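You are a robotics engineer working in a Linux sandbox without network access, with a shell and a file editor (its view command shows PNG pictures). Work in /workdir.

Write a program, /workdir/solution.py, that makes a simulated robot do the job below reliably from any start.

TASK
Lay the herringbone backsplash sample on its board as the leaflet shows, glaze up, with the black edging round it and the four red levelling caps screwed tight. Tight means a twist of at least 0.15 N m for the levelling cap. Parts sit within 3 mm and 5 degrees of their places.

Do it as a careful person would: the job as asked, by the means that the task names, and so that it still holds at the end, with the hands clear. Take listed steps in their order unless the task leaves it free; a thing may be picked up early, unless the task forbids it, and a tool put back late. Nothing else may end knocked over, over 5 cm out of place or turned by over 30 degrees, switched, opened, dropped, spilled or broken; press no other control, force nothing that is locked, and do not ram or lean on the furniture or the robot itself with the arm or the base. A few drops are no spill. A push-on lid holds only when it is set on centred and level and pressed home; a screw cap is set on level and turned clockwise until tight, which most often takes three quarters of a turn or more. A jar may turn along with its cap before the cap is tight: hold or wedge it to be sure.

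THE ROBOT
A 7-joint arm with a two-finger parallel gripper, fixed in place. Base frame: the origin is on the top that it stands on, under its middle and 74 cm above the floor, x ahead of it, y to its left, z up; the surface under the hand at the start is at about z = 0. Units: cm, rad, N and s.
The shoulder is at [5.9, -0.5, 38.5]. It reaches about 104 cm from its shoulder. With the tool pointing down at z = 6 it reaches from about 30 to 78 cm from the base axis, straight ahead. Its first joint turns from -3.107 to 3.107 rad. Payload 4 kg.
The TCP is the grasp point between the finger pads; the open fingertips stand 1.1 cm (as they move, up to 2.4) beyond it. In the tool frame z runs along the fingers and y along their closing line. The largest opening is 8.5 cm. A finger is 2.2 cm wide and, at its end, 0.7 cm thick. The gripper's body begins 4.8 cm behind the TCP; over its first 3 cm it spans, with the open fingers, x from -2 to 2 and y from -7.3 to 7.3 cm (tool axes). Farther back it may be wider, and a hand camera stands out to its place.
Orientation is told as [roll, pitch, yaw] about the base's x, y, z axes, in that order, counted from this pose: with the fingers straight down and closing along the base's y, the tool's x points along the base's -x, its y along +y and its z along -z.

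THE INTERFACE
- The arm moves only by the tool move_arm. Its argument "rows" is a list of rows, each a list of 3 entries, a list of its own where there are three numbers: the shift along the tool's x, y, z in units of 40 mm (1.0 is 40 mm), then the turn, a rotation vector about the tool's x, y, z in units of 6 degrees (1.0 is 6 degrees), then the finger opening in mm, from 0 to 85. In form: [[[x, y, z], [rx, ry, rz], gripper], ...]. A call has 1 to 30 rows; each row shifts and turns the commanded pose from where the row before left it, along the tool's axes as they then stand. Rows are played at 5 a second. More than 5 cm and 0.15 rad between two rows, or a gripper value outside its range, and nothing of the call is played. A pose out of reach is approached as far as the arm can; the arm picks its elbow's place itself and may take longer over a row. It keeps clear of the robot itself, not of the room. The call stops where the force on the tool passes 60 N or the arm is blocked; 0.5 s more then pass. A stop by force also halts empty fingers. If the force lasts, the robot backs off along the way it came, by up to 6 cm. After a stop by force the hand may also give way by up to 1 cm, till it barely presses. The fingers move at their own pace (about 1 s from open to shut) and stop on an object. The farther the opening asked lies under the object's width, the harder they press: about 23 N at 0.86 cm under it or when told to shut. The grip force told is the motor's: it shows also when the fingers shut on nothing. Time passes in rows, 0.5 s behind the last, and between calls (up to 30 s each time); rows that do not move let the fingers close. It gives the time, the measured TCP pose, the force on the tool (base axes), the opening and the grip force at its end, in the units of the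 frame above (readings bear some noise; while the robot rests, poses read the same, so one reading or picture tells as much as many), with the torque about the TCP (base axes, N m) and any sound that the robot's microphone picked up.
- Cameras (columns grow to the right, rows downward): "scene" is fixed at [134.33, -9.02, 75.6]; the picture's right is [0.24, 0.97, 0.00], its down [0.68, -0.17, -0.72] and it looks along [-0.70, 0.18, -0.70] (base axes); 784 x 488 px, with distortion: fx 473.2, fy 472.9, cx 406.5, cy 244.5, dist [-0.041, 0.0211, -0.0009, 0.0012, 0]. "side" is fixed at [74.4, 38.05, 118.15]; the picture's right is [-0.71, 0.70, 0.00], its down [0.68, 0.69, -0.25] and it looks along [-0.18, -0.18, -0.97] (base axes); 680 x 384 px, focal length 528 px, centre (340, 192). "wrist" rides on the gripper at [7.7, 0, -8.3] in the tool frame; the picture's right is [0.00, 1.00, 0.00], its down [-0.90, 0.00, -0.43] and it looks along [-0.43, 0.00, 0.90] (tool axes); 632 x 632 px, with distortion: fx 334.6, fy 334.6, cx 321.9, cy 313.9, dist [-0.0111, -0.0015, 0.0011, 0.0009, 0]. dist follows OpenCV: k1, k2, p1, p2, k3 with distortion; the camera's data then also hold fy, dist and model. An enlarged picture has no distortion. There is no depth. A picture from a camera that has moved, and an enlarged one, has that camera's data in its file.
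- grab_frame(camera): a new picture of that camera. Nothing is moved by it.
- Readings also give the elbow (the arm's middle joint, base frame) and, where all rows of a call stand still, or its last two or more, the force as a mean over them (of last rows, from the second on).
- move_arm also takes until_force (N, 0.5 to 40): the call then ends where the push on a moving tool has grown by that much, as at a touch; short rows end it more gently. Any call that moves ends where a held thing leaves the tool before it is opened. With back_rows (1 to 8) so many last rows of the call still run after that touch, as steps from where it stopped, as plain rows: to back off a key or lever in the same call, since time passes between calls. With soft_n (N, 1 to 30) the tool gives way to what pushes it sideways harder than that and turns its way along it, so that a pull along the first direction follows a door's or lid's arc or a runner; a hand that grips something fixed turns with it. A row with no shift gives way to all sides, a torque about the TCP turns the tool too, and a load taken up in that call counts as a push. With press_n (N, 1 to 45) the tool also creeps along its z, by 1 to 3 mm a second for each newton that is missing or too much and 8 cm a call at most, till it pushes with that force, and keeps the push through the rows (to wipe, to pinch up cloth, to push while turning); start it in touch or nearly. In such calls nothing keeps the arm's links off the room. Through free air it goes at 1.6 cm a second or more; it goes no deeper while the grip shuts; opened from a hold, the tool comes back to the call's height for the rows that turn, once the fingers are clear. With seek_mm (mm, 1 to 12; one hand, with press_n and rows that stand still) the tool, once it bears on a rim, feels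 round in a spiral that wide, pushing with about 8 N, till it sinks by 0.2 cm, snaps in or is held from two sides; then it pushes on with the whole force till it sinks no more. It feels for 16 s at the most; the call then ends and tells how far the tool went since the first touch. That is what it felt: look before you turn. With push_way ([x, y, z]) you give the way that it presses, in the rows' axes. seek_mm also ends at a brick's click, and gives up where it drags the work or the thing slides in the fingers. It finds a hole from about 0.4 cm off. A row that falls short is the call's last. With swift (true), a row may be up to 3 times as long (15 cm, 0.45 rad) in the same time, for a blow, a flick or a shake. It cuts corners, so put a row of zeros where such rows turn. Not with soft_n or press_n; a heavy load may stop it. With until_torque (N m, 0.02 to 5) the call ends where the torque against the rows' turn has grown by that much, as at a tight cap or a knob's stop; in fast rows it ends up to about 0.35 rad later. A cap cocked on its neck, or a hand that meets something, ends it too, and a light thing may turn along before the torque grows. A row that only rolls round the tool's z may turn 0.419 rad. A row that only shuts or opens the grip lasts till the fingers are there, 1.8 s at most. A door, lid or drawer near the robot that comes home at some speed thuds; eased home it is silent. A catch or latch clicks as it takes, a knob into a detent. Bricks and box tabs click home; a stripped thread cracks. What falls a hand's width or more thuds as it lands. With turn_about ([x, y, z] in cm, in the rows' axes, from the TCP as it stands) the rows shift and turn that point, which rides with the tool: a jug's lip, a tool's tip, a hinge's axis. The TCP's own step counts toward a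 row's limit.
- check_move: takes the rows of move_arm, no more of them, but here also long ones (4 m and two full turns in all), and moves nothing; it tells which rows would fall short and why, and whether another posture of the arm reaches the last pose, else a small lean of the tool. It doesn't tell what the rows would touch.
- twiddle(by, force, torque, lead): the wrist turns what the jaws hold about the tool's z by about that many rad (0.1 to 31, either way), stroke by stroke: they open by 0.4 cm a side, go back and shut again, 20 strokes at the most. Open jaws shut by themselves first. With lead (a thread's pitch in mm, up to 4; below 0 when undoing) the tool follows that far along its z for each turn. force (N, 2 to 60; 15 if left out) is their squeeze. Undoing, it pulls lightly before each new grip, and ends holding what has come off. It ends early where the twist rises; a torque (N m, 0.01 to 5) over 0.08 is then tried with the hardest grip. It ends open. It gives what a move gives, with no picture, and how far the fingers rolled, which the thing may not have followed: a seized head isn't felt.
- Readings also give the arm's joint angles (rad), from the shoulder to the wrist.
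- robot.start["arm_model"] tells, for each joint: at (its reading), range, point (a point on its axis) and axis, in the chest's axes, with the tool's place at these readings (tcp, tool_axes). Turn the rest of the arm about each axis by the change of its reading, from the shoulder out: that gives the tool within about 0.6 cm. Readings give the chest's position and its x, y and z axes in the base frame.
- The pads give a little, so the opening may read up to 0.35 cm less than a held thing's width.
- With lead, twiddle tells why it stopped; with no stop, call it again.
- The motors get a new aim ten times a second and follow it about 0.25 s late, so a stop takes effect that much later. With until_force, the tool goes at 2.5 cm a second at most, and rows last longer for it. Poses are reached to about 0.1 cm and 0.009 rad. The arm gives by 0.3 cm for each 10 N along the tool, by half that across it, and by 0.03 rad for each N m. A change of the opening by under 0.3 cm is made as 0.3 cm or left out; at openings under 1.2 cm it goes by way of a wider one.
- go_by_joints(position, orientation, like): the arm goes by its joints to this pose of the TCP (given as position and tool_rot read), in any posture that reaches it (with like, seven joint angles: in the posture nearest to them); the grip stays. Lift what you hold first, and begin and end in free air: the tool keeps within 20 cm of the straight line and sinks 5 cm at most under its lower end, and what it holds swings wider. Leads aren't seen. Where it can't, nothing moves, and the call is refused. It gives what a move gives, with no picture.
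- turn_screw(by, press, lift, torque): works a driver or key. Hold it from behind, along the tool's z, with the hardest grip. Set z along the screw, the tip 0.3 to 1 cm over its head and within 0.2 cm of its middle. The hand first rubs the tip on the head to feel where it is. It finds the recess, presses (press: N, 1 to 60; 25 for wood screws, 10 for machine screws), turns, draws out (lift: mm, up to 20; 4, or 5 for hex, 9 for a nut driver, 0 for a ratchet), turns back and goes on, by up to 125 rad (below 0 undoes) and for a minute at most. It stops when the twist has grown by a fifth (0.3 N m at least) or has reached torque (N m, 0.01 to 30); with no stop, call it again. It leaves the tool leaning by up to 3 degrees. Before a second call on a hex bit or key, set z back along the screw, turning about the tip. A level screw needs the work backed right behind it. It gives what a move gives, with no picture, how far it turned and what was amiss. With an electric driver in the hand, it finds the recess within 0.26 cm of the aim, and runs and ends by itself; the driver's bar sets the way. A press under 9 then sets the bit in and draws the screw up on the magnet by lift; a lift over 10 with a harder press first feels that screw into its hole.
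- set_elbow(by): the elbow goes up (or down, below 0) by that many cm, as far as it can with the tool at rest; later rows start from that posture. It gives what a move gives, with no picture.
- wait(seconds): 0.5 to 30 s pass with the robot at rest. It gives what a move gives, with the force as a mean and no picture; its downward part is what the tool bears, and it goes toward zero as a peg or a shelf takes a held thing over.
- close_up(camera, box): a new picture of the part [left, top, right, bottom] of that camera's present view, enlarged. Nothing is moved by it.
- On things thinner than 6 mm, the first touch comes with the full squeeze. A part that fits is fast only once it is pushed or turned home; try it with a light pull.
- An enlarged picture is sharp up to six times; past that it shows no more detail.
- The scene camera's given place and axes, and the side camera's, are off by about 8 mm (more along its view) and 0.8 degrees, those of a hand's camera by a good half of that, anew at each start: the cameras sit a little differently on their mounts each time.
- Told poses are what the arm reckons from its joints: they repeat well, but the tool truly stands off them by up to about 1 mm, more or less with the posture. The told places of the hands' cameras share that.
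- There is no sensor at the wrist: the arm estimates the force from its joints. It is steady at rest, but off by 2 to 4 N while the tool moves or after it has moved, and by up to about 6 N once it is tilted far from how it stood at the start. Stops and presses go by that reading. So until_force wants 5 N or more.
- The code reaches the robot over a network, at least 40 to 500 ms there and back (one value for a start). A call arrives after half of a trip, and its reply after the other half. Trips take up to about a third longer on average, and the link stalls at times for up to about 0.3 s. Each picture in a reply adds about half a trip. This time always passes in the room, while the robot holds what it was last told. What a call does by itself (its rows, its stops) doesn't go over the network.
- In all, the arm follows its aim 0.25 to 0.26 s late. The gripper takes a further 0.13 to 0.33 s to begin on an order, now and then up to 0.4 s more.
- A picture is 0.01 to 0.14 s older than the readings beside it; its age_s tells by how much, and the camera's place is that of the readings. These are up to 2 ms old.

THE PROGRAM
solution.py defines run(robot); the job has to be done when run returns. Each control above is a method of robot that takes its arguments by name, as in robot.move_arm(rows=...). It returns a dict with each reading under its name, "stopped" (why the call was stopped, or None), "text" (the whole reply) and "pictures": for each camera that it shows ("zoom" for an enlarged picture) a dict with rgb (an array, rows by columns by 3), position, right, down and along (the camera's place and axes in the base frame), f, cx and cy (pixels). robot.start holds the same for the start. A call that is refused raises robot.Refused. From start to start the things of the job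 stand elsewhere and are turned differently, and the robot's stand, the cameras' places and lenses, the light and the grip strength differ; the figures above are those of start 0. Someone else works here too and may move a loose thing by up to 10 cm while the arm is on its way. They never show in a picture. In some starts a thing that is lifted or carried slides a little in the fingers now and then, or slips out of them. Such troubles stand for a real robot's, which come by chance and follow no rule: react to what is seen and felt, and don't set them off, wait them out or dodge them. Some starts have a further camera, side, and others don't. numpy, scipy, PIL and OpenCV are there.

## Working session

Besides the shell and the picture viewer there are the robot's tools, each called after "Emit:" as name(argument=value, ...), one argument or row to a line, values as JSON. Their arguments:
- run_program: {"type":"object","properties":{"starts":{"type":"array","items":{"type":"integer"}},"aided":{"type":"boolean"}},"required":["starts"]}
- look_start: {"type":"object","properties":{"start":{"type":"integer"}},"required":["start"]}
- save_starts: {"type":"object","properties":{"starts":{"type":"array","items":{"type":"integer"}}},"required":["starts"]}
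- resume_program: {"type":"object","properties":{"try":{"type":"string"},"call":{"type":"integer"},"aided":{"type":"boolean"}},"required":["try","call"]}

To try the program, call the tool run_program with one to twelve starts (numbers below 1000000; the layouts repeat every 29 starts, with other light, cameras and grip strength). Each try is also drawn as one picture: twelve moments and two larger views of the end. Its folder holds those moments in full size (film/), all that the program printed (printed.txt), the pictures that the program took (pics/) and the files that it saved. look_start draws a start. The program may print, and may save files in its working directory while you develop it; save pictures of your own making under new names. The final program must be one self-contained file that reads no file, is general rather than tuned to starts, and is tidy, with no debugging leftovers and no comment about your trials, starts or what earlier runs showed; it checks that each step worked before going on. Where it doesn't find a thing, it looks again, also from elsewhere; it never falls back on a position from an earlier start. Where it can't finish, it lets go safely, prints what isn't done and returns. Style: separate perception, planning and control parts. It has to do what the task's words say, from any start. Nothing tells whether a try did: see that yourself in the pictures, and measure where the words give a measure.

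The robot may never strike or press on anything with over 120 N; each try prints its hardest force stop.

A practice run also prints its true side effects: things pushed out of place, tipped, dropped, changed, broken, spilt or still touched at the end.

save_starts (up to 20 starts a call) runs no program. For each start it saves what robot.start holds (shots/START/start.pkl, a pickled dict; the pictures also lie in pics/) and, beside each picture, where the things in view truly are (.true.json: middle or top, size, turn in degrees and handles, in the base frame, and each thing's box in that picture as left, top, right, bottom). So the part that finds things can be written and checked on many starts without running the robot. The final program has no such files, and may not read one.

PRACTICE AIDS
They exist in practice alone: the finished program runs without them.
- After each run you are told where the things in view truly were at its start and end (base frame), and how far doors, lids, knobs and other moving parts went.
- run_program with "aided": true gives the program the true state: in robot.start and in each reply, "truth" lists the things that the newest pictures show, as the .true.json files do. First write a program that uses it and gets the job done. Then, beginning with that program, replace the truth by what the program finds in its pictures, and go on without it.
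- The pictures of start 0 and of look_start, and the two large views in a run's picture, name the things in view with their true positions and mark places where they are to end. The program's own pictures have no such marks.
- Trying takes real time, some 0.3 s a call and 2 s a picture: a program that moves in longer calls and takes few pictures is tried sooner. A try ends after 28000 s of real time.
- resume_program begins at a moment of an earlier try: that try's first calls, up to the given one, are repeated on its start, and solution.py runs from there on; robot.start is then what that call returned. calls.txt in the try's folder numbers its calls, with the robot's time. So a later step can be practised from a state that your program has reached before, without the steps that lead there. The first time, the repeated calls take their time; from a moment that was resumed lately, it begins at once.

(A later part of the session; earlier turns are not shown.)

```bash
cd /workdir && cat src/e_job.py
```

```text
# ======================================================================================================
# The job
# ======================================================================================================

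SURVEY_HEIGHT = 42.0
SURVEY = ((-65, 38, 0.2), (-40, 50, 0.5), (-20, 38, 0.2), (0, 50, 0.5), (15, 38, 0.2), (35, 50, 0.5),
          (50, 38, 0.2), (65, 50, 0.5), (75, 38, 0.2))  # azimuth in degrees, radius, pitch
OVERVIEW_DISTANCE = 30.0
ATTEMPTS = 24  # for one place; a look and a move count one each
NUDGES = 6  # rounds for one edging
# How far below and above its height the top of a seated part may be felt. An edging on its side is 0.1 lower.
SEATED = {"tile": (-0.3, 0.18), "edging": (-0.09, 0.08), "cap": (-0.3, 0.18)}


class Job:
    """Does the leaflet's steps: for each part it looks, plans, acts and checks."""

    def __init__(self, robot):
        self.arm, self.linkage = Arm(robot), Linkage(robot.start)
        self.scene = self.planner = None
        self.sweep_shifts = itertools.cycle((0, 8, 16))  # degrees, so that each sweep looks from elsewhere
        self.load = None  # the kind of the part in the hand, and its frame in the tool's
        self.rim_error = None  # from the board's frame to the one that its rim gives in the overview
        self.touch_errors = [0.0]  # how much too high the arm reckoned the top of each seated tile

    # ---------------------------------------------------------------------------------- getting about

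    def lift(self):
        """Goes straight up till the fingers, and what they hold, are above all parts."""
        arm = self.arm
        lowest = min(lowest_finger(arm.aim, 0), lowest_finger(arm.aim, arm.width))
        if self.load:
            kind, frame = self.load
            lowest = heights(kind, arm.aim * frame).min()
        missing = self.scene.travel_height() - lowest
        if missing > 0.3:
            arm.move(raised(arm.aim, missing), stride=1.2)

    def travel(self, goal):
        self.lift()
        way = self.planner.route(self.arm.aim, goal, self.arm.width, self.load)
        if way is None:
            raise Hindered("no free way was found")
        self.arm.move(*way, stride=3.0 if self.load else 4.5)

    def high_pose(self, azimuth, radius, pitch):
        """A pose above all things, with the hand leaning outward."""
        point = self.linkage.shoulder * [1, 1, 0] + radius * direction(azimuth) + SURVEY_HEIGHT * UP
        return hand_pose(point, azimuth, pitch)

    def straighten(self):
        """Goes up, and there takes the usual posture by the joints."""
        x, y, _, heading, pitch, _ = coordinates(self.arm.aim)
        azimuth = np.arctan2(y, x)
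        pose = self.high_pose(np.clip(azimuth, -1.2, 1.2), 50, 0.5)
        with suppress(Hindered):
            self.travel(hand_pose(pose.origin, heading - azimuth + np.clip(azimuth, -1.2, 1.2), min(pitch, 0.5)))
        if self.arm.aim.origin[2] < SURVEY_HEIGHT - 8:
            self.arm.move(raised(self.arm.aim, SURVEY_HEIGHT - 8 - self.arm.aim.origin[2]))
        self.arm.swing(pose, self.linkage.posture(pose))

    def look(self):
        return self.arm.look().without(stand_corners(self.scene.leaflet))

    def look_at(self, point, distance, near):
        pose = self.planner.viewpoint(point, distance, near, self.arm.mount)
        if pose is None:
            raise Hindered("no viewpoint was found")
        if self.arm.is_contorted and not self.load:
            self.straighten()
        self.travel(pose)
        self.arm.raise_elbow()
        if self.load:
            return self.without_load(self.look())
        self.arm.set_fingers(WIDEST)
        return self.look()

    def look_at_part(self, part, near, stretch=1.0):
        return self.look_at(part.frame(UP * part.kind.height), stretch * max(20, 1.2 * part.kind.length), near)

    def look_at_board(self, distance=OVERVIEW_DISTANCE, turn=0.0):
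        middle = self.scene.board([*RIM_MIDDLE, 0])
        return self.look_at(middle, distance, hand_pose(middle, np.arctan2(middle[1], middle[0]) + turn))

    def without_load(self, view):
        kind, frame = self.load
        return view.without((view.tool * frame)(part_corners(kind, 0.5)))

    # ---------------------------------------------------------------------------------- finding things

    def sweep(self, shift):
        """Wrist views from high up, near and far in turn, all round the arm's front."""
        arm, views = self.arm, []
        poses = [self.high_pose(np.radians(degrees - shift), radius, pitch) for degrees, radius, pitch in SURVEY]
        if self.scene is None:
            arm.move(raised(arm.aim, SURVEY_HEIGHT - arm.aim.origin[2]))
        for pose in poses[::-1] if arm.aim.origin[1] > 0 else poses:
            try:
                if self.scene:
                    self.travel(pose)
                    arm.set_fingers(WIDEST)
                else:
                    arm.swing(pose, self.linkage.posture(pose))
            except Hindered:
                continue
            views.append(arm.look())
        return views

    def survey(self):
        """Finds the board and the leaflet, calibrates the wrist camera on the board, and finds the parts."""
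        views = []
        for _ in range(3):
            views += self.sweep(next(self.sweep_shifts))
            room = self.arm.look_from_room()
            board = find_board(views) or find_board([room])
            leaflet = board and find_leaflet([*views, room], board)
            if leaflet:
                break
        else:
            raise Hindered("the board and its leaflet were not found")
        self.scene = Scene(board, leaflet)
        self.planner = Planner(self.linkage, self.scene)
        self.calibrate(views)
        self.scene.leaflet = find_leaflet(views, self.scene.board) or leaflet
        self.take_stock(views)

    def calibrate(self, far_views):
        arm, scene = self.arm, self.scene
        for more in (0, 3, 6):
            views = [self.look_at_board(distance + more, turn) for distance, turn in ((19, -1.3), (24, 1.3))]
            views.append(self.look_at_board())
            scene.board = find_board(views[2:]) or scene.board
            error, board, agreeing = calibrate(views + far_views, scene.board)
            if agreeing < 90:
                error, board, agreeing = calibrate(views, scene.board)
            if agreeing >= 50:
                arm.camera_error, scene.board = error, board
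                for view in views + far_views:
                    view.camera = view.told.nudged(error)
                self.rim_error = board.inverse() * fit_board(views[2], board, 0.2).frame
                return
        raise Hindered("the spacers on the board could not be made out")

    def take_stock(self, views):
        scene = self.scene
        views = [view.without(stand_corners(scene.leaflet)) for view in views]
        strays = [replace(part, failures=0) for part in scene.loose if part.astray]
        found = [part for part in find_parts(views, scene.board)
                 if not any(stray.kind is part.kind and overlaps(stray, part) for stray in strays)]
        found = strays + sorted(found, key=lambda part: -part.score)
        scene.loose = [part for index, part in enumerate(found)
                       if sum(other.kind is part.kind for other in found[:index]) < scene.wanted(part.kind)
                       or part.score > 1.7]
        scene.table = Table(views, scene.board, scene.leaflet, scene.loose)

    def search(self, kind, *spots):
        """Looks over the whole table anew; if a part still lacks, it may lie at one of the spots or on the board."""
        scene = self.scene
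        self.take_stock(self.sweep(next(self.sweep_shifts)))
        for spot in (*spots, *scene.board([(-8, 1, BED), (8, 1, BED)])):
            if scene.lacks(kind):
                scene.loose.append(Part(kind, Frame.level(*spot), astray=True))
                self.trace(scene.loose[-1], self.arm.aim)

    def follow_board(self):
        """Measures the board anew, as it may have been shifted. Gives the view of it."""
        scene = self.scene
        for stretch in (1.0, 1.6, 1.0, 2.0, 1.0):
            view = self.look_at_board(stretch * OVERVIEW_DISTANCE)
            fit = fit_board(view, scene.board, 0.5)
            if fit.support > 0.7 and stretch == 1:
                scene.move_board(fit_board(view, fit.frame, 0.2).frame * self.rim_error.inverse())
                return view
            scene.move_board(find_board([view], scene.board) or scene.board)
        raise Hindered("the board was lost from sight")

    def measure(self, part, near):
        """Measures a loose part from close by, and its neighbours. Tells whether it was found."""
        part.score, (_, _, _, heading, pitch, _) = 0.0, coordinates(near)
        for stretch, turn in ((1.0, 0), (1.2, 1.0), (1.8, -0.5)):
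            self.update(self.look_at_part(part, hand_pose(near.origin, heading + turn, pitch), stretch))
            if part.score or part not in self.scene.loose:
                return part in self.scene.loose
        self.scene.loose.remove(part)
        return False

    def update(self, view):
        """Brings the parts on the table in line with a view."""
        scene = self.scene
        for part in [part for part in scene.loose if not part.astray]:
            fit = fit_resting(view, part.kind, part.frame, 1.0)
            fit = fit_resting(view, part.kind, fit.frame, 0.2)
            if (fit.sighted > 0.75 and fit.support > 0.55
                    and (part.kind.shape != "edging" or is_edging(view, part.kind, fit.frame))):
                part.frame, part.score = fit.frame, fit.support
                if part.kind.colour == "white" and tile_colour(view, part.kind, part.frame) == "green":
                    part.kind = GREEN if part.kind is WHITE else GREEN_HALF
            elif fit.sighted > 0.9:
                part.score = 0.0
        shapes = {place.kind.shape for place in PLACES if scene.lacks(place.kind)}
        for part in find_parts([view], scene.board, sorted(shapes)):
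            there = [known for known in scene.loose if overlaps(part, known)]
            if not any(known.score for known in there):
                scene.loose = [known for known in scene.loose if known not in there] + [part]

    def trace(self, part, near):
        """Looks from two sides for a part that has gone astray. Tells whether it was found."""
        scene, heading = self.scene, coordinates(near)[3]
        known = [other for other in (*scene.loose, *scene.laid.values()) if other is not part]
        for stretch, turns in ((1.2, (0, 1.2)), (1.6, (-1.2, 0.6))):
            views = [self.look_at_part(part, hand_pose(near.origin, heading + turn), stretch) for turn in turns]
            frame = find_stray(views, part.kind, part.frame.origin, known, scene.board)
            if frame:
                part.frame = settled(part.kind, frame)
                slot = scene.slot_under(part)
                if slot:
                    part.frame = place_frame(scene.board, slot)
                on_table = part.frame.origin[2] == 0
                if part.kind.shape == "edging":
                    part.roll = self.measure_roll(part) if on_table else None
                if on_table and not part.is_toppled:
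                    part.astray = False
                    self.update(views[-1])
                return part in scene.loose
        scene.loose.remove(part)
        return False

    def measure_roll(self, edging):
        """Looks along an edging at each of its ends."""
        views, half = [], edging.kind.length / 2
        for sign, turn in ((-1, 0), (1, np.pi)):
            inward = edging.frame([sign * (half - 9), 0, 0])
            self.look_at(inward, 19, hand_pose(inward, edging.frame.angle + turn))
            views.append(self.arm.look_closely(edging.frame([sign * half, 0, 1])))
        return edging_roll(views, edging)

    # ------------------------------------------------------------------------------------ moving parts

    def slide(self, move):
        """Drags a tile over the table with the fingertips on its glaze."""
        arm, first = self.arm, move.track[0]
        self.travel(raised(first, self.scene.travel_height() - move.part.kind.height))
        arm.set_fingers(move.opening)
        if not arm.feel(raised(first, -1.5)) or abs(arm.pose.origin[2] - first.origin[2]) > 0.6:
            raise Hindered("the fingers did not come down on the tile")
        sag = arm.aim.origin[2] - first.origin[2]
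        move.part.frame = move.goal
        arm.drag(*(raised(pose, sag) for pose in move.track[1:]))

    def pick(self, move):
        arm, part, pose = self.arm, move.part, move.first_pose
        self.travel(self.scene.above(pose, part))
        arm.set_fingers(move.opening)
        arm.feel(raised(pose, np.median(self.touch_errors) if part.astray else 0))
        if arm.pose.origin[2] > pose.origin[2] + 0.2:
            raise Hindered("the fingers met something beside the part")
        along, _, deeper = pose.local(arm.aim.origin)
        if self.scene.is_on_stud(part):
            arm.unscrew(part)
        else:
            arm.grip(part)
        rolled = feels_rolled(part, move.hold, arm.width)
        if rolled or not arm.holds(part):
            part.astray |= rolled
            arm.set_fingers(move.opening)
            raise Hindered("the part did not lie between the fingers as it should")
        self.scene.loose.remove(part)
        self.load = part.kind, squared(move.hold).nudged([along, 0, deeper, 0, 0, 0]).inverse()

    def carry(self, move):
        """Takes a part to its goal. If that fails, the part is put back, or noted where it fell."""
        self.pick(move)
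        try:
            self.hover(move)
            self.set_down(move)
        except TROUBLES:
            self.put_back(move.part)
            raise
        part = Part(move.part.kind, move.goal, astray=move.part.astray and not move.place)
        if move.place:
            self.check(part, move.place)
        else:
            self.scene.loose.append(part)

    def over_goal(self, move, underside):
        """The tool's pose with the held part's underside that high over its goal, and a little off the studs."""
        pose = move.goal * self.load[1].inverse()
        dodge = self.scene.board.axes @ away_from_studs(move.place) if move.place else np.zeros(3)
        rise = underside - heights(move.part.kind, move.goal).min()
        return Frame(pose.axes, pose.origin + 0.3 * dodge + rise * UP)

    def hover(self, move):
        """Brings the part over its goal, and sees how it lies in the hand and whether the board is still there."""
        scene, kind = self.scene, move.part.kind
        for looked_for_board in (False, True):
            self.travel(self.over_goal(move, scene.travel_height()))
            if not self.arm.holds(move.part):
                raise Hindered("the part slipped out")
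            if not move.place:
                return
            view = self.look()
            if kind.shape != "edging":
                self.load = kind, view.tool.inverse() * fit_held(view, kind, view.tool * self.load[1])
            if looked_for_board or board_is_at(self.without_load(view), scene.board):
                return
            goal_on_board = scene.board.inverse() * move.goal
            self.follow_board()
            move.goal = scene.board * goal_on_board

    def set_down(self, move):
        arm, kind = self.arm, move.part.kind
        pose = release_pose(move, self.load[1].inverse())
        arm.move(self.over_goal(move, self.scene.travel_height() - 0.3))
        if not move.place:
            arm.feel(raised(pose, 0.5), raised(pose, -0.25 if is_askew(move.hold) else 0.05), stride=0.35)
        elif kind is CAP:
            arm.feel(pose, stride=0.25)
            if arm.holds(move.part) and arm.pose.origin[2] > pose.origin[2] + 1.1:
                arm.seek()
        else:
            touched = arm.feel(self.over_goal(move, 3.5), raised(pose, 0.6), pose, stride=0.35)
            if kind.shape == "edging" and not touched:
                arm.settle(pose, self.load[1](np.outer((-0.5, 0.5), (kind.length, 0, 0))))
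        if not arm.holds(move.part):
            raise Hindered("the part slipped out")
        if arm.pose.origin[2] > pose.origin[2] + (1.1 if kind is CAP else 0.7):
            raise Hindered("the part met something above its goal")
        self.load = None
        if move.place and kind is CAP:
            if not arm.screw_tight():
                raise Hindered("the cap did not come tight")
        elif is_askew(move.hold):  # the lower finger draws back from under the edging's raised side
            arm.set_fingers(arm.width + 0.5)
            arm.move(Frame.level(*arm.aim.axes[:2, 2] * -2.5, 0.3) * arm.aim, stride=0.4)
        else:
            if move.place and kind.shape == "edging":  # the fingers keep it from rolling over as it drops
                arm.set_fingers(kind.width + 0.32)
            arm.set_fingers(move.part.grip_width + (1.4 if kind is CAP else 0.8))

    def put_back(self, part):
        """Sets a held part down where it came from, or else right here; it has to be looked for afterward."""
        arm = self.arm
        frame = self.load[1] if self.load else part.frame
        if self.load and arm.holds(part):
            pose = part.frame * frame.inverse()
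            with suppress(Hindered):
                self.travel(self.scene.above(pose, part))
            arm.feel(raised(arm.aim, pose.origin[2] - arm.aim.origin[2]))
        x, y, _ = (arm.pose * frame).origin if self.load else arm.pose.origin
        self.load = None
        self.scene.loose.append(Part(part.kind, Frame.level(x, y, BED), astray=True))
        arm.set_fingers(max(arm.width, part.grip_width) + 0.8)

    # ---------------------------------------------------------------------------------------- checking

    def touch(self, part, place, along=0.0):
        """Sets the fingertips on a part. Gives how far its top stands above where it should be."""
        arm, opening = self.arm, 2.4 if part.kind.shape == "tile" else 0.0
        top = place_frame(self.scene.board, place).origin[2] + part.kind.height
        point = part.frame([along * part.kind.length, 0, 0]) * [1, 1, 0] + top * UP
        pose = self.planner.touching(point, part.frame.angle, opening, arm.aim)
        if pose is None:
            raise Hindered("the part could not be touched")
        self.travel(raised(pose, max(self.scene.travel_height(), top + 1.5) - top))
        arm.set_fingers(opening)
        arm.feel(raised(pose, 1.0), raised(pose, -0.7), stride=0.3)
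        return arm.pose.origin[2] - pose.origin[2] - np.median(self.touch_errors)

    def check(self, part, place):
        """Feels whether a part sits in its place. An edging that rests on the rim or tilts is nudged into its slot."""
        scene, shape, high = self.scene, part.kind.shape, None
        (lowest, highest), spots = SEATED[shape], (-0.33, 0.33) if shape == "edging" else (0.0,)
        scene.laid[place] = part
        try:
            for nudges_left in range(NUDGES, -1, -1):
                rises = [self.touch(part, place, along) for along in spots]
                if lowest < np.mean(rises) and max(rises) < highest:
                    if shape == "tile":
                        self.touch_errors.append(rises[0] + np.median(self.touch_errors))
                    return
                if shape != "edging" or np.mean(rises) <= lowest or max(rises) > 1.8 or not nudges_left:
                    raise Hindered("the part does not sit in its place")
                high = spots[np.argmax([rise - 0.1 * (spot == high) for spot, rise in zip(spots, rises)])]
                steps = edging_nudges(-np.sign(high) * part.frame.axes[:, 0], towards(scene.board, part.frame))
                self.nudge(part, place, steps, high)
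        except Hindered:
            scene.loose.append(replace(scene.laid.pop(place), astray=True, failures=int(shape == "edging")))
            raise

    def nudge(self, part, place, steps, along=0.0):
        """Presses on a part and drags it step by step till it sinks into its place."""
        arm, rise = self.arm, self.touch(part, place, along)
        seated = arm.pose.origin[2] - rise + SEATED[part.kind.shape][1]
        for step in steps:
            if arm.pose.origin[2] < seated:
                break
            arm.drag(step * arm.aim)
        self.follow_board()

    def inspect(self):
        """Looks over the laid parts; one that is in doubt is looked at closely, and taken up again if it is amiss."""
        scene, view = self.scene, self.follow_board()
        clamped = any(place.kind is CAP for place in scene.laid)
        for place, part in list(scene.laid.items()):
            if clamped and part.kind.shape == "tile":
                continue
            if not is_in_place(view, part) and not is_in_place(self.look_at_part(part, self.arm.aim), part):
                with suppress(Hindered):
                    self.check(part, place)

    # --------------------------------------------------------------------------------------- the steps

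    def act(self, move):
        if move.track:
            self.slide(move)
        elif move.hold is None:
            if move.nudges:
                self.nudge(move.part, move.place, move.nudges)
            self.scene.loose.remove(move.part)
            self.check(Part(move.part.kind, place_frame(self.scene.board, move.place)), move.place)
        else:
            self.carry(move)

    def attempt(self, move):
        """Acts, and keeps count of failures: a part that resists twice may not lie as it seems to."""
        try:
            self.act(move)
            move.part.failures = 0
        except Hindered:
            move.part.failures += 1
            move.part.astray |= move.part.failures > 1
            raise

    def lay(self, place):
        """Brings a part to the place. Each part is measured right before it is moved."""
        scene, measured, trouble = self.scene, [], "too many attempts were needed"
        for _ in range(ATTEMPTS):
            try:
                stray = next((part for part in scene.loose if part.astray and part not in measured), None)
                move = None if stray else self.planner.next_move(place)
                if stray:
                    if self.trace(stray, self.arm.aim):
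                        measured.append(stray)
                    else:
                        self.search(stray.kind, stray.frame.origin)
                elif move is None:
                    measured, trouble = [], "no part was found that could be brought there"
                    self.search(place.kind)
                elif move.part not in measured:
                    measured += [move.part] * self.measure(move.part, move.first_pose)
                else:
                    measured = []
                    self.attempt(move)
            except TROUBLES as hindrance:
                trouble = str(hindrance)
            if place in scene.laid:
                return
        raise Hindered(f"{place}: {trouble}")

    def work(self):
        """Lays the parts step by step, and looks the board over after each step and after each cap."""
        stages = [*LEAFLET_STEPS[:-1], *((place,) for place in LEAFLET_STEPS[-1])]
        for count in range(1, len(stages) + 1):
            due = list(itertools.chain(*stages[:count]))
            for _ in range(3):
                for place in due:
                    if place not in self.scene.laid:
                        self.lay(place)
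                self.inspect()
                if all(place in self.scene.laid for place in due):
                    break
            else:
                raise Hindered("the parts did not stay in their places")

    def withdraw(self):
        """Takes the open hand up and away from the work."""
        if self.scene:
            with suppress(*TROUBLES):
                self.arm.set_fingers(self.arm.width + 0.8)
                self.lift()
                self.look_at_board()

    def undone(self):
        return [place for place in PLACES if self.scene is None or place not in self.scene.laid]


def run(robot):
    job = Job(robot)
    try:
        job.survey()
        job.work()
    except TROUBLES as trouble:
        print(f"Stopped: {trouble}")
    job.withdraw()
    for place in job.undone():
        print(f"Not done: {place}")
```

```bash
cd /workdir && cat src/d_control.py; cat dev/extra_drop.py; cat dev/scenario.json; cat dev/build.py
```

```text
# ======================================================================================================
# Control
# ======================================================================================================

TOUCH = 6.0
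PRESS = 7.0
PROOF_TWIST = CAP_TIGHT + 0.05
FINAL_TWIST = 3 * CAP_TIGHT


class Hindered(Exception):
    """A step did not go as planned; the message tells how."""


TROUBLES = (Hindered, ValueError, cv2.error)  # the latter two come from fits to pictures that show too little


class Arm:
    """The robot's arm, hand and cameras.

    Rows count from the commanded pose, so `aim` keeps track of it. Each wrist picture sets it afresh,
    which makes the moves that follow relative to what that picture shows.
    """
    UNTURNED = np.diag([-1.0, 1.0, -1.0])

    def __init__(self, robot):
        self.robot, self.reading = robot, robot.start
        self.opening = WIDEST
        self.camera_error = np.zeros(6)
        self.mount, self.offset, self._mountings = None, np.zeros(3), []
        self._learn_mount(View(robot.start["pictures"]["wrist"]))
        self.aim = self.pose

    @property
    def pose(self):
        axes = Rotation.from_euler("xyz", self.reading["tool_rot"]).as_matrix() @ self.UNTURNED
        return Frame(axes, self.reading["position"] + self.offset)

    @property
    def width(self):
        return self.reading["gripper_width"]

    @property
    def is_contorted(self):
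        """Whether the elbow has sunk, or the wrist is wound up, straight or bent the other way round."""
        _, _, elbow, _, forearm, wrist, hand = self.reading["joint angles"]
        return wrist < 0.1 or abs(forearm) > 1.6 or abs(elbow) > 1.4 or abs(hand) > 3.0

    def is_at_aim(self, distance, turn):
        miss = self.aim.inverse() * self.pose
        return np.linalg.norm(miss.origin) < distance and Rotation.from_matrix(miss.axes).magnitude() < turn

    def _do(self, control, **arguments):
        try:
            reply = getattr(self.robot, control)(**arguments)
        except self.robot.Refused as refusal:
            raise Hindered(f"{control} was refused: {refusal}") from None
        if "position" in reply:
            self.reading = reply
        return reply

    def _learn_mount(self, view):
        """The told camera's place on the tool, and the offset between the told places of the two."""
        self._mountings.append((self.pose.axes, view.told.axes, view.told.origin - self.reading["position"]))
        tools, cameras, shifts = (np.array(column) for column in zip(*self._mountings))
        matrix = np.vstack([np.hstack([tool, np.eye(3)[:, :2]]) for tool in tools] + [0.3 * np.eye(5)[3:]])
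        solution = np.linalg.lstsq(matrix, np.append(shifts, [0, 0]), rcond=None)[0]
        turn = Rotation.from_matrix(tools.transpose(0, 2, 1) @ cameras).mean()
        self.mount, self.offset = Frame(turn.as_matrix(), solution[:3]), np.append(solution[3:], 0)

    def look(self):
        """A wrist picture with the hand masked out."""
        view = View(self._do("grab_frame", camera="wrist")["pictures"]["wrist"])
        self._learn_mount(view)
        view.camera = view.told.nudged(self.camera_error)
        self.aim = view.tool = view.told * self.mount.inverse()
        return view.without(*map(view.tool, hand_solids(self.width)))

    def look_closely(self, point):
        """A wrist picture of the surroundings of a point, enlarged."""
        view = self.look()
        pixel, depth = view.project(point)
        half = 2.6 * view.focal[0] / max(depth, 8)
        middle = np.clip(pixel, half, np.array(view.open.shape[::-1]) - half)
        box = np.concatenate([middle - half, middle + half]).astype(int).tolist()
        enlarged = View(self._do("close_up", camera="wrist", box=box)["pictures"]["zoom"])
        enlarged.camera = view.camera * view.told.inverse() * enlarged.told
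        return enlarged

    def look_from_room(self):
        return View(self._do("grab_frame", camera="scene")["pictures"]["scene"])

    def _play(self, poses, stride, turn, **options):
        """Goes through the poses on straight ways. Gives the reason if it was stopped."""
        stops = [coordinates(pose) for pose in (self.aim, *poses)]
        way = np.vstack([stops[0], *(between(a, b, stride, turn)[1:] for a, b in zip(stops, stops[1:]))])
        frames = [hand_pose(row[:3], *row[3:]) for row in way]
        steps = [before.inverse() * after for before, after in zip(frames, frames[1:])]
        rows = [[(step.origin / 4).tolist(), (Rotation.from_matrix(step.axes).as_rotvec() / np.radians(6)).tolist(),
                 self.opening * 10] for step in steps]
        for first in range(0, len(rows), 30):
            stopped = self._do("move_arm", rows=rows[first:first + 30], **options)["stopped"]
            if stopped:
                self.aim = self.pose
                return stopped
        self.aim = poses[-1]
        return None

    def move(self, *poses, stride=4.0):
        """Moves through free air."""
        stopped = self._play(poses, stride, 0.13)
        if not self.is_at_aim(0.25, 0.03):
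            self._do("wait", seconds=1.0)
        arrived = not stopped and self.is_at_aim(1.8, 0.1)
        if not self.is_at_aim(0.25, 0.03):
            self.aim = self.pose
        if not arrived:
            raise Hindered(f"a move was stopped: {stopped or 'it fell short'}")

    def feel(self, *poses, stride=0.5):
        """Moves slowly and stops at a touch. Tells whether there was one."""
        return self._play(poses, stride, 0.05, until_force=TOUCH) is not None

    def settle(self, pose, points):
        """Corrects the pose till these points, which ride with the tool, stand where they should in plan.

        Every move ends a little off, and a picture's place tells best by how much.
        """
        for _ in range(6):
            self.look()
            if np.abs(pose.local(self.aim(points)) - points)[:, :2].max() < 0.07 or self.feel(pose):
                return

    def drag(self, *poses, stride=0.8):
        """Moves while pressing downward on what the fingertips touch."""
        stopped = self._play(poses, stride, 0.04, press_n=PRESS, push_way=(-UP @ self.aim.axes).tolist())
        self.aim = self.pose
        if stopped:
            raise Hindered(f"a slide was stopped: {stopped}")

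    def seek(self):
        """Feels round for the spot where the held part sinks."""
        self._do("move_arm", rows=[[[0, 0, 0], [0, 0, 0], self.opening * 10]] * 3, press_n=PRESS + 1, seek_mm=6)
        self.aim = self.pose

    def swing(self, pose, posture):
        """Goes to a pose by the joints, so that the arm takes up that posture."""
        turn = Rotation.from_matrix(pose.axes @ self.UNTURNED).as_euler("xyz")
        stopped = self._do("go_by_joints", position=(pose.origin - self.offset).tolist(), orientation=turn.tolist(),
                           like=posture)["stopped"]
        self.aim = self.pose
        if stopped:
            raise Hindered(f"a move was stopped: {stopped}")

    def raise_elbow(self):
        if abs(self.reading["joint angles"][2]) > 0.4:
            self._do("set_elbow", by=20)
            self.aim = self.pose

    def set_fingers(self, opening):
        if abs(opening - self.opening) > 0.05:
            self.opening = float(np.clip(opening, 0, WIDEST))
            self._do("move_arm", rows=[[[0, 0, 0], [0, 0, 0], self.opening * 10]])

    def grip(self, part):
        self.set_fingers(part.grip_width - 1.5)

    def holds(self, part):
        return -0.45 < self.width - part.grip_width < 0.3

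    def twist(self, angle, torque):
        """Turns the cap between the fingers, clockwise if the angle is above 0, and lets go.

        Gives how far the fingers turned before the twist rose to the torque, or None if it never did.
        """
        reply = self._do("twiddle", by=angle, torque=torque, lead=float(np.copysign(CAP_LEAD_MM, angle)))
        self.aim, self.opening = self.pose, self.width
        return abs(reply["fingers rolled"]) if "rose" in (reply["stopped"] or "") else None

    def unwind(self):
        """Turns the hand back from the end of its joint's range, where twisting leaves it."""
        step = self.reading["joint angles"][6] / 10 / np.radians(6)
        self._do("move_arm", rows=[[[0, 0, 0], [0, 0, step], self.opening * 10]] * 10)
        self.aim = self.pose
        self.raise_elbow()

    def unscrew(self, cap):
        """Undoes the cap between the fingers, and draws it off its stud."""
        for _ in range(3):
            self.twist(-4 * np.pi, 2 * FINAL_TWIST)
            if self.holds(cap):
                self.grip(cap)
                self.feel(raised(self.aim, 1.5))
                break
        self.unwind()

    def screw_tight(self):
        """Runs the cap down, gives it a last firm turn, and tells whether it then stands the proof twist."""
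        turned = None
        for _ in range(5):
            if self.twist(4 * np.pi, PROOF_TWIST) is not None:
                self.twist(0.8, FINAL_TWIST)
                turned = self.twist(1.0, PROOF_TWIST)
                if turned is not None and turned < 0.5:
                    break
        self.unwind()
        return turned is not None and turned < 0.5
# dev only: resume harness with staged drops
import json as _js, glob as _gl, re as _re
_S=_js.load(open('/workdir/dev/scenario.json'))
_count=[0]
_hover0=Job.hover
def _drop(self):
    arm=self.arm; o=arm.opening
    arm.set_fingers(arm.width+1.5); arm.robot.wait(seconds=0.5); 
    _say('DROP at',_f(arm.pose))
    arm.move(raised(arm.aim,2.5)); arm.set_fingers(o)
    raise Hindered('staged drop')
def _hover(self,move):
    q=_S['faults'].get(str(PLACES.index(move.place))) if move.place else None
    f=q.pop(0) if q else None
    if f:
        arm=self.arm
        if f[0]=='lift': arm.move(raised(arm.aim,f[1]),stride=1.2); _drop(self)
        if f[0]=='way':
            self.lift(); goal=self.over_goal(move,self.scene.travel_height())
            a,b=coordinates(arm.aim),coordinates(goal); c=a+f[1]*(b-a)
            self.travel(hand_pose(c[:3]+np.array(f[2] if len(f)>2 else [0,0,0]),*c[3:])); _drop(self)
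        if f[0]=='in':
            r=_hover0(self,move); move.goal=Frame.level(*f[1]*towards(self.scene.board,move.goal))*move.goal; _nocage[0]=True; return r
        if f[0]=='late':
            r=_hover0(self,move); arm.feel(raised(release_pose(move,self.load[1].inverse()),f[1])); _drop(self)
        if f[0]=='off':
            r=_hover0(self,move); move.goal=move.goal*Frame.level(*f[1]); return r
    return _hover0(self,move)
Job.hover=_hover
_nocage=[False]; _sf0=Arm.set_fingers
def _sf(self,o):
    if _nocage[0] and abs(o-1.72)<1e-6: _nocage[0]=False; return
    _sf0(self,o)
Arm.set_fingers=_sf
class _Proxy:
    def __init__(s,r,start): s._r=r; s.start=start
    def __getattr__(s,k): return getattr(s._r,k)
def run(robot):
    base='/workdir/runs/'+_S['base']
    st=_pk.load(open(sorted(_gl.glob(base+'/stock*.pkl'))[0],'rb'))
    start=dict(_pk.load(open('/workdir/shots/%d/start.pkl'%(int(_S['base'].split('start')[1])%29),'rb')))
    model={k:start[k] for k in ('arm_model','chest axes','chest position')}
    r=robot.wait(seconds=0.5); g=robot.grab_frame(camera='wrist')
    start={**r,**model,'pictures':g['pictures']}
    job=Job(_Proxy(robot,start)); job.arm.camera_error=st['error']
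    board=Frame(**st['board']); job.scene=Scene(board,Frame(**st['leaflet'])); job.planner=Planner(job.linkage,job.scene)
    for p in PLACES[:_S['laid']]: job.scene.laid[p]=Part(p.kind,place_frame(board,p))
    v=job.look_at_board(); job.rim_error=board.inverse()*fit_board(v,board,0.4).frame
    for p in PLACES[:3]: job.check(job.scene.laid[p],p)
    job.take_stock(job.sweep(0))
    for x,y,a in _S.get('strays',[]):
        job.scene.loose=[p for p in job.scene.loose if not(p.kind.shape=='edging' and np.linalg.norm(p.frame.origin[:2]-[x,y])<3)]+[Part(SHORT_EDGING,Frame.level(x,y,BED,np.radians(a)),astray=True)]
    try:
        for place in PLACES[_S['laid']:_S.get('upto',99)]:
            job.lay(place)
            if place.kind is CAP or place is PLACES[14]: job.inspect()
    except TROUBLES as trouble:
        print(f"Stopped: {trouble}")
    job.withdraw()
    for place in job.undone():
        print(f"Not done: {place}")
_mr0=Job.measure_roll
def _mr(self,e):
    r=_mr0(self,e); q=_S.get('rolls')
    if q:
        v=q.pop(0)
        if v is not None: _say('FAKED roll',str(v)); return -r if v=='flip' else v
    return r
Job.measure_roll=_mr
if _S.get('snap'):
    _snap=[False]; _do1=Arm._do; _carry1=Job.carry
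    def _do2(self,control,**k):
        r=_do1(self,control,**k)
        if _snap[0] and control=='move_arm':
            from PIL import Image
            Image.fromarray(np.asarray(self.robot.grab_frame(camera='wrist')['pictures']['wrist']['rgb'],np.uint8)).save('snap%03d.png'%_n[0])
        return r
    def _carry2(self,move):
        _snap[0]=is_askew(move.hold)
        try: return _carry1(self,move)
        finally: _snap[0]=False
    Arm._do=_do2; Job.carry=_carry2
if _S.get('attempts'): ATTEMPTS=_S['attempts']
{"base": "019_start2908", "laid": 14, "upto": 15, "strays": [[56.6,-2.0,134]], "faults": {}, "rolls": [], "attempts": 20}
"""python3 dev/build.py [final] -> solution.py"""
import sys,glob
src='\n\n'.join(open(f).read().rstrip('\n')+'\n' for f in sorted(glob.glob('/workdir/src/*.py')))
if 'final' not in sys.argv:
    import os
    src+='\n\n'+open('/workdir/dev/shim.py').read()
open('/workdir/solution.py','w').write(src)
print(len(src.splitlines()),'lines')
```

```bash
cd /workdir && cat runs/053_start2908/log.txt | cut -c1-220 | tail -120; ls runs/053_start2908 runs/052_start2908 | head -60; cat dev/shim.py
```

```text
  #118 move_ t1022 <56.94 -0.49 24.34 h1.31 p-0.00 r0.00> F[0.3, 1.2, -0.8] M0.08 w8.48 q3 -0.14 q7 1.24  
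  #119 pic wrist w8.48
  #120 move_ t1026 <56.10 -0.68 24.10 h2.01 p-0.00 r0.00> F[-0.5, -0.6, -0.4] M0.09 w8.48 q3 -0.34 q7 1.83  
  #121 pic wrist w8.48
  = find_stray  -> (56.44 -1.76 2.01|134.9 lean0.019) 
 = trace -> True 
 = next_move  -> LAY short edging(56.64 -2.05 1.60|134.6)* holdNone o0.0 -> (56.64 -2.05 1.60|134.6) c0.0 
 > check  short edging(56.64 -2.05 1.60|134.6) short edging at (14.4, 0.2) on the board
  > touch  short edging(56.64 -2.05 1.60|134.6) short edging at (14.4, 0.2) on the board -0.330
   #122 move_ t1029 <61.59 -7.14 7.56 h0.77 p-0.00 r-0.00> F[-0.1, 1.4, 2.3] M0.21 w8.48 q3 0.04 q7 0.93  
   #123 move_ t1031 <61.56 -7.11 7.55 h0.77 p-0.00 r-0.00> F[0.5, 1.6, 2.0] M0.23 w0.00 q3 0.04 q7 0.93  
   #124 move_ t1034 <61.58 -7.10 5.39 h0.77 p-0.00 r-0.00> F[-0.5, 2.0, -0.9] M0.25 w0.00 q3 0.04 q7 0.93 stopped in row 10: the force on the tool changed by as much as was asked; the commanded pose now lies on the r 
  = touch -> -0.102 
  > touch  short edging(56.64 -2.05 1.60|134.6) short edging at (14.4, 0.2) on the board 0.330
   #125 move_ t1035 <61.53 -7.10 7.50 h0.77 p-0.00 r-0.00> F[-0.3, 3.6, -1.3] M-0.05 w0.00 q3 0.04 q7 0.93  
   #126 move_ t1037 <51.62 2.96 7.51 h0.78 p0.00 r0.00> F[1.0, 1.9, -2.1] M0.06 w0.00 q3 0.03 q7 0.77  
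   #127 move_ t1040 <51.64 3.04 5.39 h0.78 p0.00 r0.00> F[-1.8, 1.1, 0.0] M0.25 w0.00 q3 0.02 q7 0.77 stopped in row 10: the force on the tool changed by as much as was asked; the commanded pose now lies on the r 
  = touch -> -0.102 
 ! check the part does not sit in its place
 > trace  short edging(56.64 -2.05 1.60|134.6)* <51.64 3.04 5.39 h0.78 p0.00 r0.00>
  #128 move_ t1041 <51.61 3.01 7.57 h0.78 p0.00 r0.00> F[-0.2, 1.4, -1.0] M-0.05 w0.00 q3 0.03 q7 0.76  
  #129 move_ t1044 <57.78 -0.92 24.14 h0.78 p-0.01 r-0.00> F[0.2, 2.9, -0.8] M0.12 w0.00 q3 0.03 q7 0.81  
  #130 move_ t1046 <57.76 -0.91 24.22 h0.78 p-0.01 r-0.00> F[-0.2, 2.2, -1.2] M0.07 w8.51 q3 0.03 q7 0.81  
  #131 pic wrist w8.51
  #132 move_ t1050 <55.99 -0.55 24.22 h1.98 p-0.00 r-0.00> F[-0.1, 1.8, -1.0] M0.07 w8.51 q3 -0.27 q7 1.83  
  #133 pic wrist w8.51
  = find_stray  -> (56.52 -1.76 1.97|134.7 lean0.013) 
 = trace -> True 
 = next_move  -> SHIFT short edging(56.64 -2.05 1.60|134.6)* hold<2.10 -0.39 3.36 h-3.14 p-0.00 r-0.16> o3.1 -> (62.64 1.95 0.00|134.6) c78.8 [1.3s]
 > carry  SHIFT short edging(56.64 -2.05 1.60|134.6)* hold<2.10 -0.39 3.36 h-3.14 p-0.00 r-0.16> o3.1 -> (62.64 1.95 0.00|134.6) c78.8
  > pick  SHIFT short edging(56.64 -2.05 1.60|134.6)* hold<2.10 -0.39 3.36 h-3.14 p-0.00 r-0.16> o3.1 -> (62.64 1.95 0.00|134.6) c78.8
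   #134 move_ t1057 <55.44 -0.32 8.43 h-0.79 p-0.00 r-0.16> F[-0.5, 0.2, -0.3] M0.22 w8.51 q3 0.53 q7 -0.49  
   #135 move_ t1059 <55.44 -0.36 8.42 h-0.79 p-0.00 r-0.16> F[-0.1, 1.7, 0.8] M0.19 w3.11 q3 0.53 q7 -0.49  
   #136 move_ t1061 <55.45 -0.39 4.97 h-0.79 p-0.00 r-0.16> F[0.0, 1.8, -0.8] M0.25 w3.11 q3 0.50 q7 -0.48  
   #137 move_ t1063 <55.49 -0.36 5.12 h-0.79 p-0.00 r-0.16> F[0.4, 3.0, 1.4] M0.16 w1.04 q3 0.51 q7 -0.48  
   #138 move_ t1064 <55.44 -0.38 4.97 h-0.79 p-0.00 r-0.16> F[0.2, 1.9, -0.3] M0.25 w3.08 q3 0.50 q7 -0.48  
  ! pick the part did not lie between the fingers as it should
 ! carry the part did not lie between the fingers as it should
 > trace  short edging(56.64 -2.05 1.60|134.6)* <55.44 -0.28 4.96 h-0.79 p-0.00 r-0.16>
  #139 move_ t1066 <55.43 -0.34 7.76 h-0.79 p-0.00 r-0.16> F[-0.6, 1.7, -1.5] M0.13 w3.05 q3 0.52 q7 -0.49  
  #140 move_ t1068 <57.80 -3.23 24.25 h-0.79 p-0.00 r-0.00> F[-0.1, 2.1, 0.3] M0.11 w3.05 q3 0.57 q7 -0.40  
  #141 set_e t1069 <57.80 -3.24 24.27 h-0.79 p-0.00 r-0.00> F[-0.7, 3.3, 0.5] M0.11 w3.08 q3 0.45 q7 -0.47  
  #142 move_ t1071 <57.79 -3.24 24.26 h-0.79 p-0.00 r-0.00> F[-0.6, 3.4, 0.7] M0.10 w8.51 q3 0.46 q7 -0.47  
  #143 pic wrist w8.51
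  #144 move_ t1074 <58.19 -1.48 24.29 h0.41 p0.00 r-0.01> F[-2.2, 1.2, 0.7] M0.10 w8.51 q3 0.13 q7 0.51  
  #145 pic wrist w8.51
  = find_stray  -> (56.68 -1.90 1.98|134.2 lean0.029) 
 = trace -> True 
 = next_move  -> SHIFT short edging(56.64 -2.05 1.60|134.6)* hold<2.10 -0.39 3.36 h-3.14 p-0.00 r-0.16> o3.1 -> (62.64 1.95 0.00|134.6) c80.8 [1.7s]
 > carry  SHIFT short edging(56.64 -2.05 1.60|134.6)* hold<2.10 -0.39 3.36 h-3.14 p-0.00 r-0.16> o3.1 -> (62.64 1.95 0.00|134.6) c80.8
  > pick  SHIFT short edging(56.64 -2.05 1.60|134.6)* hold<2.10 -0.39 3.36 h-3.14 p-0.00 r-0.16> o3.1 -> (62.64 1.95 0.00|134.6) c80.8
   #146 move_ t1079 <55.45 -0.24 8.50 h-0.79 p-0.01 r-0.16> F[-1.8, 1.6, 0.3] M0.15 w8.51 q3 0.47 q7 -0.54  
   #147 move_ t1081 <55.44 -0.22 8.46 h-0.80 p-0.01 r-0.16> F[-3.1, 1.9, -0.1] M0.16 w3.11 q3 0.47 q7 -0.54  
   #148 move_ t1084 <55.41 -0.17 5.00 h-0.80 p-0.01 r-0.16> F[-0.4, 2.8, -0.9] M0.27 w3.11 q3 0.45 q7 -0.53  
   #149 move_ t1085 <55.44 -0.21 5.16 h-0.80 p-0.01 r-0.16> F[-1.4, 1.4, 1.9] M0.14 w1.01 q3 0.45 q7 -0.53  
   #150 move_ t1087 <55.42 -0.21 4.99 h-0.80 p-0.01 r-0.16> F[-0.4, 1.4, -1.9] M0.25 w3.11 q3 0.45 q7 -0.53  
  ! pick the part did not lie between the fingers as it should
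 ! carry the part did not lie between the fingers as it should
 > trace  short edging(56.64 -2.05 1.60|134.6)* <55.44 -0.28 4.96 h-0.79 p-0.00 r-0.16>
  #151 move_ t1088 <55.42 -0.28 7.80 h-0.80 p-0.01 r-0.16> F[-0.4, 0.0, -1.1] M0.11 w3.11 q3 0.47 q7 -0.54  
  #152 move_ t1090 <57.73 -3.21 24.21 h-0.80 p-0.00 r-0.00> F[-0.2, 1.3, -0.9] M0.01 w3.11 q3 0.48 q7 -0.46  
  #153 set_e t1092 <57.74 -3.21 24.22 h-0.80 p-0.00 r-0.00> F[-2.1, 1.3, 0.2] M-0.03 w3.11 q3 0.32 q7 -0.55  
  #154 move_ t1094 <57.73 -3.20 24.29 h-0.80 p-0.00 r-0.00> F[-2.0, 1.1, 0.5] M-0.05 w8.51 q3 0.32 q7 -0.55  
  #155 pic wrist w8.51
  #156 move_ t1098 <58.14 -1.46 24.17 h0.41 p-0.00 r0.00> F[-1.4, 2.4, -0.5] M0.13 w8.51 q3 -0.00 q7 0.43  
  #157 pic wrist w8.51
  = find_stray  -> (56.75 -2.02 2.14|134.5 lean0.026) 
 = trace -> True 
 = next_move  -> SHIFT short edging(56.64 -2.05 1.60|134.6)* hold<-0.00 -0.39 3.36 h-3.14 p-0.00 r-0.16> o3.1 -> (62.64 1.95 0.00|134.6) c78.9 [1.4s]
 > carry  SHIFT short edging(56.64 -2.05 1.60|134.6)* hold<-0.00 -0.39 3.36 h-3.14 p-0.00 r-0.16> o3.1 -> (62.64 1.95 0.00|134.6) c78.9
  > pick  SHIFT short edging(56.64 -2.05 1.60|134.6)* hold<-0.00 -0.39 3.36 h-3.14 p-0.00 r-0.16> o3.1 -> (62.64 1.95 0.00|134.6) c78.9
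   #158 move_ t1102 <56.87 -1.71 8.41 h-0.79 p-0.00 r-0.16> F[-1.9, 2.4, -0.1] M0.30 w8.51 q3 0.35 q7 -0.63  
   #159 move_ t1104 <56.88 -1.72 8.46 h-0.79 p-0.00 r-0.16> F[-2.0, 2.5, -0.2] M0.30 w3.08 q3 0.35 q7 -0.62  
   #160 move_ t1107 <56.91 -1.70 4.90 h-0.79 p-0.00 r-0.16> F[-0.8, 0.3, -0.8] M0.18 w3.08 q3 0.33 q7 -0.62  
   #161 move_ t1108 <56.91 -1.77 5.09 h-0.79 p-0.00 r-0.16> F[-0.6, 0.6, 2.1] M0.00 w1.09 q3 0.34 q7 -0.62  
   #162 move_ t1110 <56.90 -1.74 4.96 h-0.79 p-0.00 r-0.16> F[0.8, 1.3, -0.4] M0.11 w3.08 q3 0.33 q7 -0.62  
  ! pick the part did not lie between the fingers as it should
 ! carry the part did not lie between the fingers as it should
 > trace  short edging(56.64 -2.05 1.60|134.6)* <56.92 -1.78 4.96 h-0.79 p-0.00 r-0.16>
  #163 move_ t1111 <56.88 -1.73 7.80 h-0.79 p-0.00 r-0.16> F[-0.8, 1.2, -3.1] M0.05 w3.08 q3 0.35 q7 -0.63  
  #164 move_ t1113 <57.73 -3.24 24.33 h-0.79 p-0.00 r0.00> F[-0.7, 3.1, 0.4] M0.13 w3.08 q3 0.33 q7 -0.53  
  #165 move_ t1114 <57.70 -3.20 24.23 h-0.79 p-0.00 r0.00> F[-0.4, 3.2, 0.5] M0.12 w8.51 q3 0.33 q7 -0.53  
  #166 pic wrist w8.51
  #167 move_ t1118 <58.09 -1.49 24.21 h0.40 p-0.00 r0.00> F[1.0, 2.5, -0.5] M0.22 w8.51 q3 0.02 q7 0.44  
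  #168 pic wrist w8.51
  = find_stray  -> (56.62 -1.91 2.14|134.6 lean0.002) 
 = trace -> True 
 = next_move  -> None 
 > search  short edging
  > sweep  8
   #169 move_ t1123 <17.18 -36.41 41.91 h-1.27 p0.20 r0.00> F[1.4, 3.6, 0.3] M0.02 w8.51 q3 0.64 q7 0.04  
   #170 pic wrist w8.51
   #171 move_ t1126 <39.25 -37.22 42.00 h-0.84 p0.50 r0.00> F[-1.4, 1.0, -0.9] M0.14 w8.51 q3 0.42 q7 0.11  
   #172 pic wrist w8.51
   #173 move_ t1128 <39.67 -17.92 41.94 h-0.49 p0.20 r-0.00> F[-1.2, 0.5, -3.1] M0.06 w8.51 q3 0.24 q7 0.01  
   #174 pic wrist w8.51
   #175 move_ t1131 <55.55 -6.89 42.03 h-0.14 p0.50 r0.00> F[-2.3, 1.3, 0.7] M0.00 w8.51 q3 0.07 q7 0.01  
   #176 pic wrist w8.51
   #177 move_ t1133 <43.64 4.62 41.99 h0.12 p0.21 r0.00> F[-0.5, 1.0, 1.4] M0.04 w8.51 q3 -0.07 q7 -0.01  
   #178 pic wrist w8.51
   #179 move_ t1135 <50.45 22.80 41.99 h0.47 p0.50 r0.00> F[-3.6, 0.8, -0.2] M-0.09 w8.51 q3 -0.24 q7 -0.06  
   #180 pic wrist w8.51
   #181 move_ t1138 <34.30 25.43 41.95 h0.73 p0.20 r-0.00> F[-0.7, 0.9, -0.1] M0.11 w8.51 q3 -0.37 q7 -0.02  
   #182 pic wrist w8.51
   #183 move_ t1140 <33.18 41.96 42.11 h0.99 p0.50 r0.00> F[-0.2, 1.0, 1.7] M0.01 w8.51 q3 -0.50 q7 -0.13  
   #184 pic wrist w8.51
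   #185 move_ t1142 <20.84 34.92 41.97 h1.17 p0.20 r-0.00> F[-0.5, 2.3, 1.3] M0.10 w8.51 q3 -0.59 q7 -0.04  
   #186 pic wrist w8.51
  = sweep -> [9] 
  > take_stock 
      short edging(56.64 -2.05 1.60|134.6)* 1.00
      levelling cap(62.22 13.20 -0.00|0.0) 6.00
      levelling cap(57.37 17.06 -0.00|0.0) 6.00
      levelling cap(69.70 7.12 -0.00|0.0) 5.00
      levelling cap(75.74 -1.11 -0.00|0.0) 4.00
! lay short edging at (14.4, 0.2) on the board: no part was found that could be brought there
> withdraw 
 #187 move_ t1153 <20.84 34.93 41.96 h1.17 p0.20 r-0.00> F[-0.2, 3.3, 1.4] M0.13 w8.51 q3 -0.59 q7 -0.05  
 #188 move_ t1157 <47.04 -11.95 20.26 h-0.25 p-0.00 r-0.00> F[-0.5, 3.3, 0.6] M0.14 w8.51 q3 0.14 q7 0.13  
 #189 pic wrist w8.51
runs/052_start2908:
calls.txt
film
film.png
log.txt
pics
printed.txt
solution.py
texts.txt

runs/053_start2908:
calls.txt
film
film.png
log.txt
pics
printed.txt
solution.py
stock117.pkl
stock186.pkl
stock32.pkl
texts.txt
# ---- dev shim
import time as _t, os as _os, pickle as _pk, sys as _sys
_log=open('log.txt','w'); _n=[0]; _depth=[0]; _truth=[None]
def _f(v):
    if isinstance(v,Frame):
        if v.axes[2,2]<0:
            c=coordinates(v); return '<%.2f %.2f %.2f h%.2f p%.2f r%.2f>'%tuple(c)
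        return '(%.2f %.2f %.2f|%.1f%s)'%(*v.origin,np.degrees(v.angle),' lean%.3f'%v.lean if v.lean>.002 else '')
    if isinstance(v,Part): return v.kind.name+_f(v.frame)+'*'*int(v.astray)
    if isinstance(v,Kind): return v.name
    if isinstance(v,Fit): return 'Fit%s s%.2f/%.2f'%(_f(v.frame),v.support,v.sighted)
    if isinstance(v,Move): return '%s %s hold%s o%.1f -> %s c%.1f'%('SLIDE' if v.track else 'NUDGE' if v.nudges else 'LAY' if v.place else 'SHIFT',_f(v.part),_f(v.hold),v.opening,_f(v.goal),v.cost)
    if isinstance(v,View): return 'view%s'%getattr(v,'n','')
    if isinstance(v,(float,np.floating)): return '%.3f'%v
    if isinstance(v,np.ndarray): return str(v.round(3).tolist()) if v.size<10 else 'arr'
    if isinstance(v,(list,tuple)): return '['+', '.join(map(_f,v))+']' if len(v)<8 else '[%d]'%len(v)
    if isinstance(v,(Job,Arm,Planner)): return ''
    return str(v)[:150]
def _say(*a): print(' '*_depth[0]+' '.join(a),file=_log,flush=True)
def _wrap(owner,name,args=True,enter=True,only=None):
    g=globals(); fn=g[name] if owner is None else getattr(owner,name)
    def w(*a,**k):
        if only and _sys._getframe(1).f_code.co_name not in only: return fn(*a,**k)
        txt=name+' '+(' '.join(map(_f,a)) if args else '')
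        if enter: _say('>',txt)
        _depth[0]+=1; t=_t.process_time()
        try: r=fn(*a,**k)
        except Hindered as e:
            _depth[0]-=1; _say('!',name,str(e)[:200]); raise
        except Exception as e:
            import traceback; _depth[0]-=1; _say('!',name,'EXC',repr(e)[:200]); print(traceback.format_exc(),file=_texts,flush=True); raise
        _depth[0]-=1; t=_t.process_time()-t
        if r is not None or not enter: _say('=',name if enter else txt,'->',_f(r),'[%.1fs]'%t if t>1 else '')
        return r
    if owner is None: g[name]=w
    else: setattr(owner,name,w)
_do0=Arm._do
def _do(self,control,**k):
    _n[0]+=1; r=_do0(self,control,**k)
    if 'truth' in r and r.get('pictures'):
        tr=r['truth']; tr=tr['things'] if isinstance(tr,dict) else tr
        near=[t for t in tr if np.linalg.norm(np.array(t['centre'][:2])-self.pose.origin[:2])<9]
        _say('  truth',*['%s %s y%s t%s;'%(t['name'],t['centre'],t['yaw'],t.get('tilt')) for t in near])
    if control=='close_up': _say('#%d zoom'%_n[0],str(k['box'])); return r
    if control=='grab_frame': _say('#%d pic %s w%.2f'%(_n[0],k['camera'],self.width))
    else: _say('#%d'%_n[0],control[:5],'t%.0f'%r['time'],_f(self.pose),'F%s'%r['contact_force'],'M%.2f w%.2f'%(r['moment'][2],r['gripper_width']),'q3 %.2f q7 %.2f'%(r['joint angles'][2],r['joint angles'][6]),(r.get('stopped') or '')[:110],str(r.get('sound') or r.get('sounds') or ''))
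    if control!='grab_frame' and (control!='move_arm' or r.get('stopped')): print('#%d'%_n[0],r['text'],file=_texts,flush=True)
    return r
Arm._do=_do; _texts=open('texts.txt','w')
_look0=Arm.look
def _look(self):
    v=_look0(self); v.n=_n[0]; return v
Arm.look=_look
for _m in [m for m in vars(Job) if m[0]!='_' and m not in ('travel','look_at','look_at_part','look','look_at_board','without_load','lift','over_goal','act','work','attempt','undone','high_pose')]: _wrap(Job,_m,args=_m not in ('take_stock','calibrate'))
_wrap(None,'fit_held',enter=False); _wrap(Planner,'next_move',args=False,enter=False); _wrap(Arm,'twist',enter=False)
for _m in ('find_board','find_leaflet','calibrate','find_stray','board_is_at'): _wrap(None,_m,args=False,enter=False)
_jobs=[m for m in vars(Job) if m!='update']+['board_is_at','is_in_place']
_wrap(None,'is_in_place',enter=False)
for _m in ('fit_part','fit_board','fit_resting'): _wrap(None,_m,enter=False,only=_jobs)
_er=edging_roll
def edging_roll(views,part):
    _pk.dump(dict(views=[{k:(vars(x) if isinstance(x,Frame) else x.astype(np.uint8) if k=='rgb' else x) for k,x in vars(v).items()} for v in views],frame=vars(part.frame),length=part.kind.length),open('roll%d.pkl'%_n[0],'wb'))
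    return _er(views,part)
_ts=Job.take_stock
def _take(self,views):
    _ts(self,views)
    for p in self.scene.loose: _say('   ',_f(p),'%.2f'%p.score)
    _pk.dump(dict(board=vars(self.scene.board),leaflet=vars(self.scene.leaflet),loose=[(p.kind.name,vars(p.frame)) for p in self.scene.loose],error=self.arm.camera_error,views=[v.n for v in views]),open('stock%d.pkl'%_n[0],'wb'))
Job.take_stock=_take
_up=Job.update
def _update(self,view):
    before={p:(p.kind,p.frame) for p in self.scene.loose}; _up(self,view)
    for p in self.scene.loose:
        if p not in before: _say('   new',_f(p),'%.2f'%p.score)
        elif np.linalg.norm(p.frame.origin-before[p][1].origin)>.3 or p.kind is not before[p][0]: _say('   moved',_f(before[p][1]),_f(p))
    for p in before:
        if p not in self.scene.loose: _say('   gone',_f(p))
Job.update=_update
if _os.path.exists('/workdir/dev/extra.py'): exec(open('/workdir/dev/extra.py').read())
```

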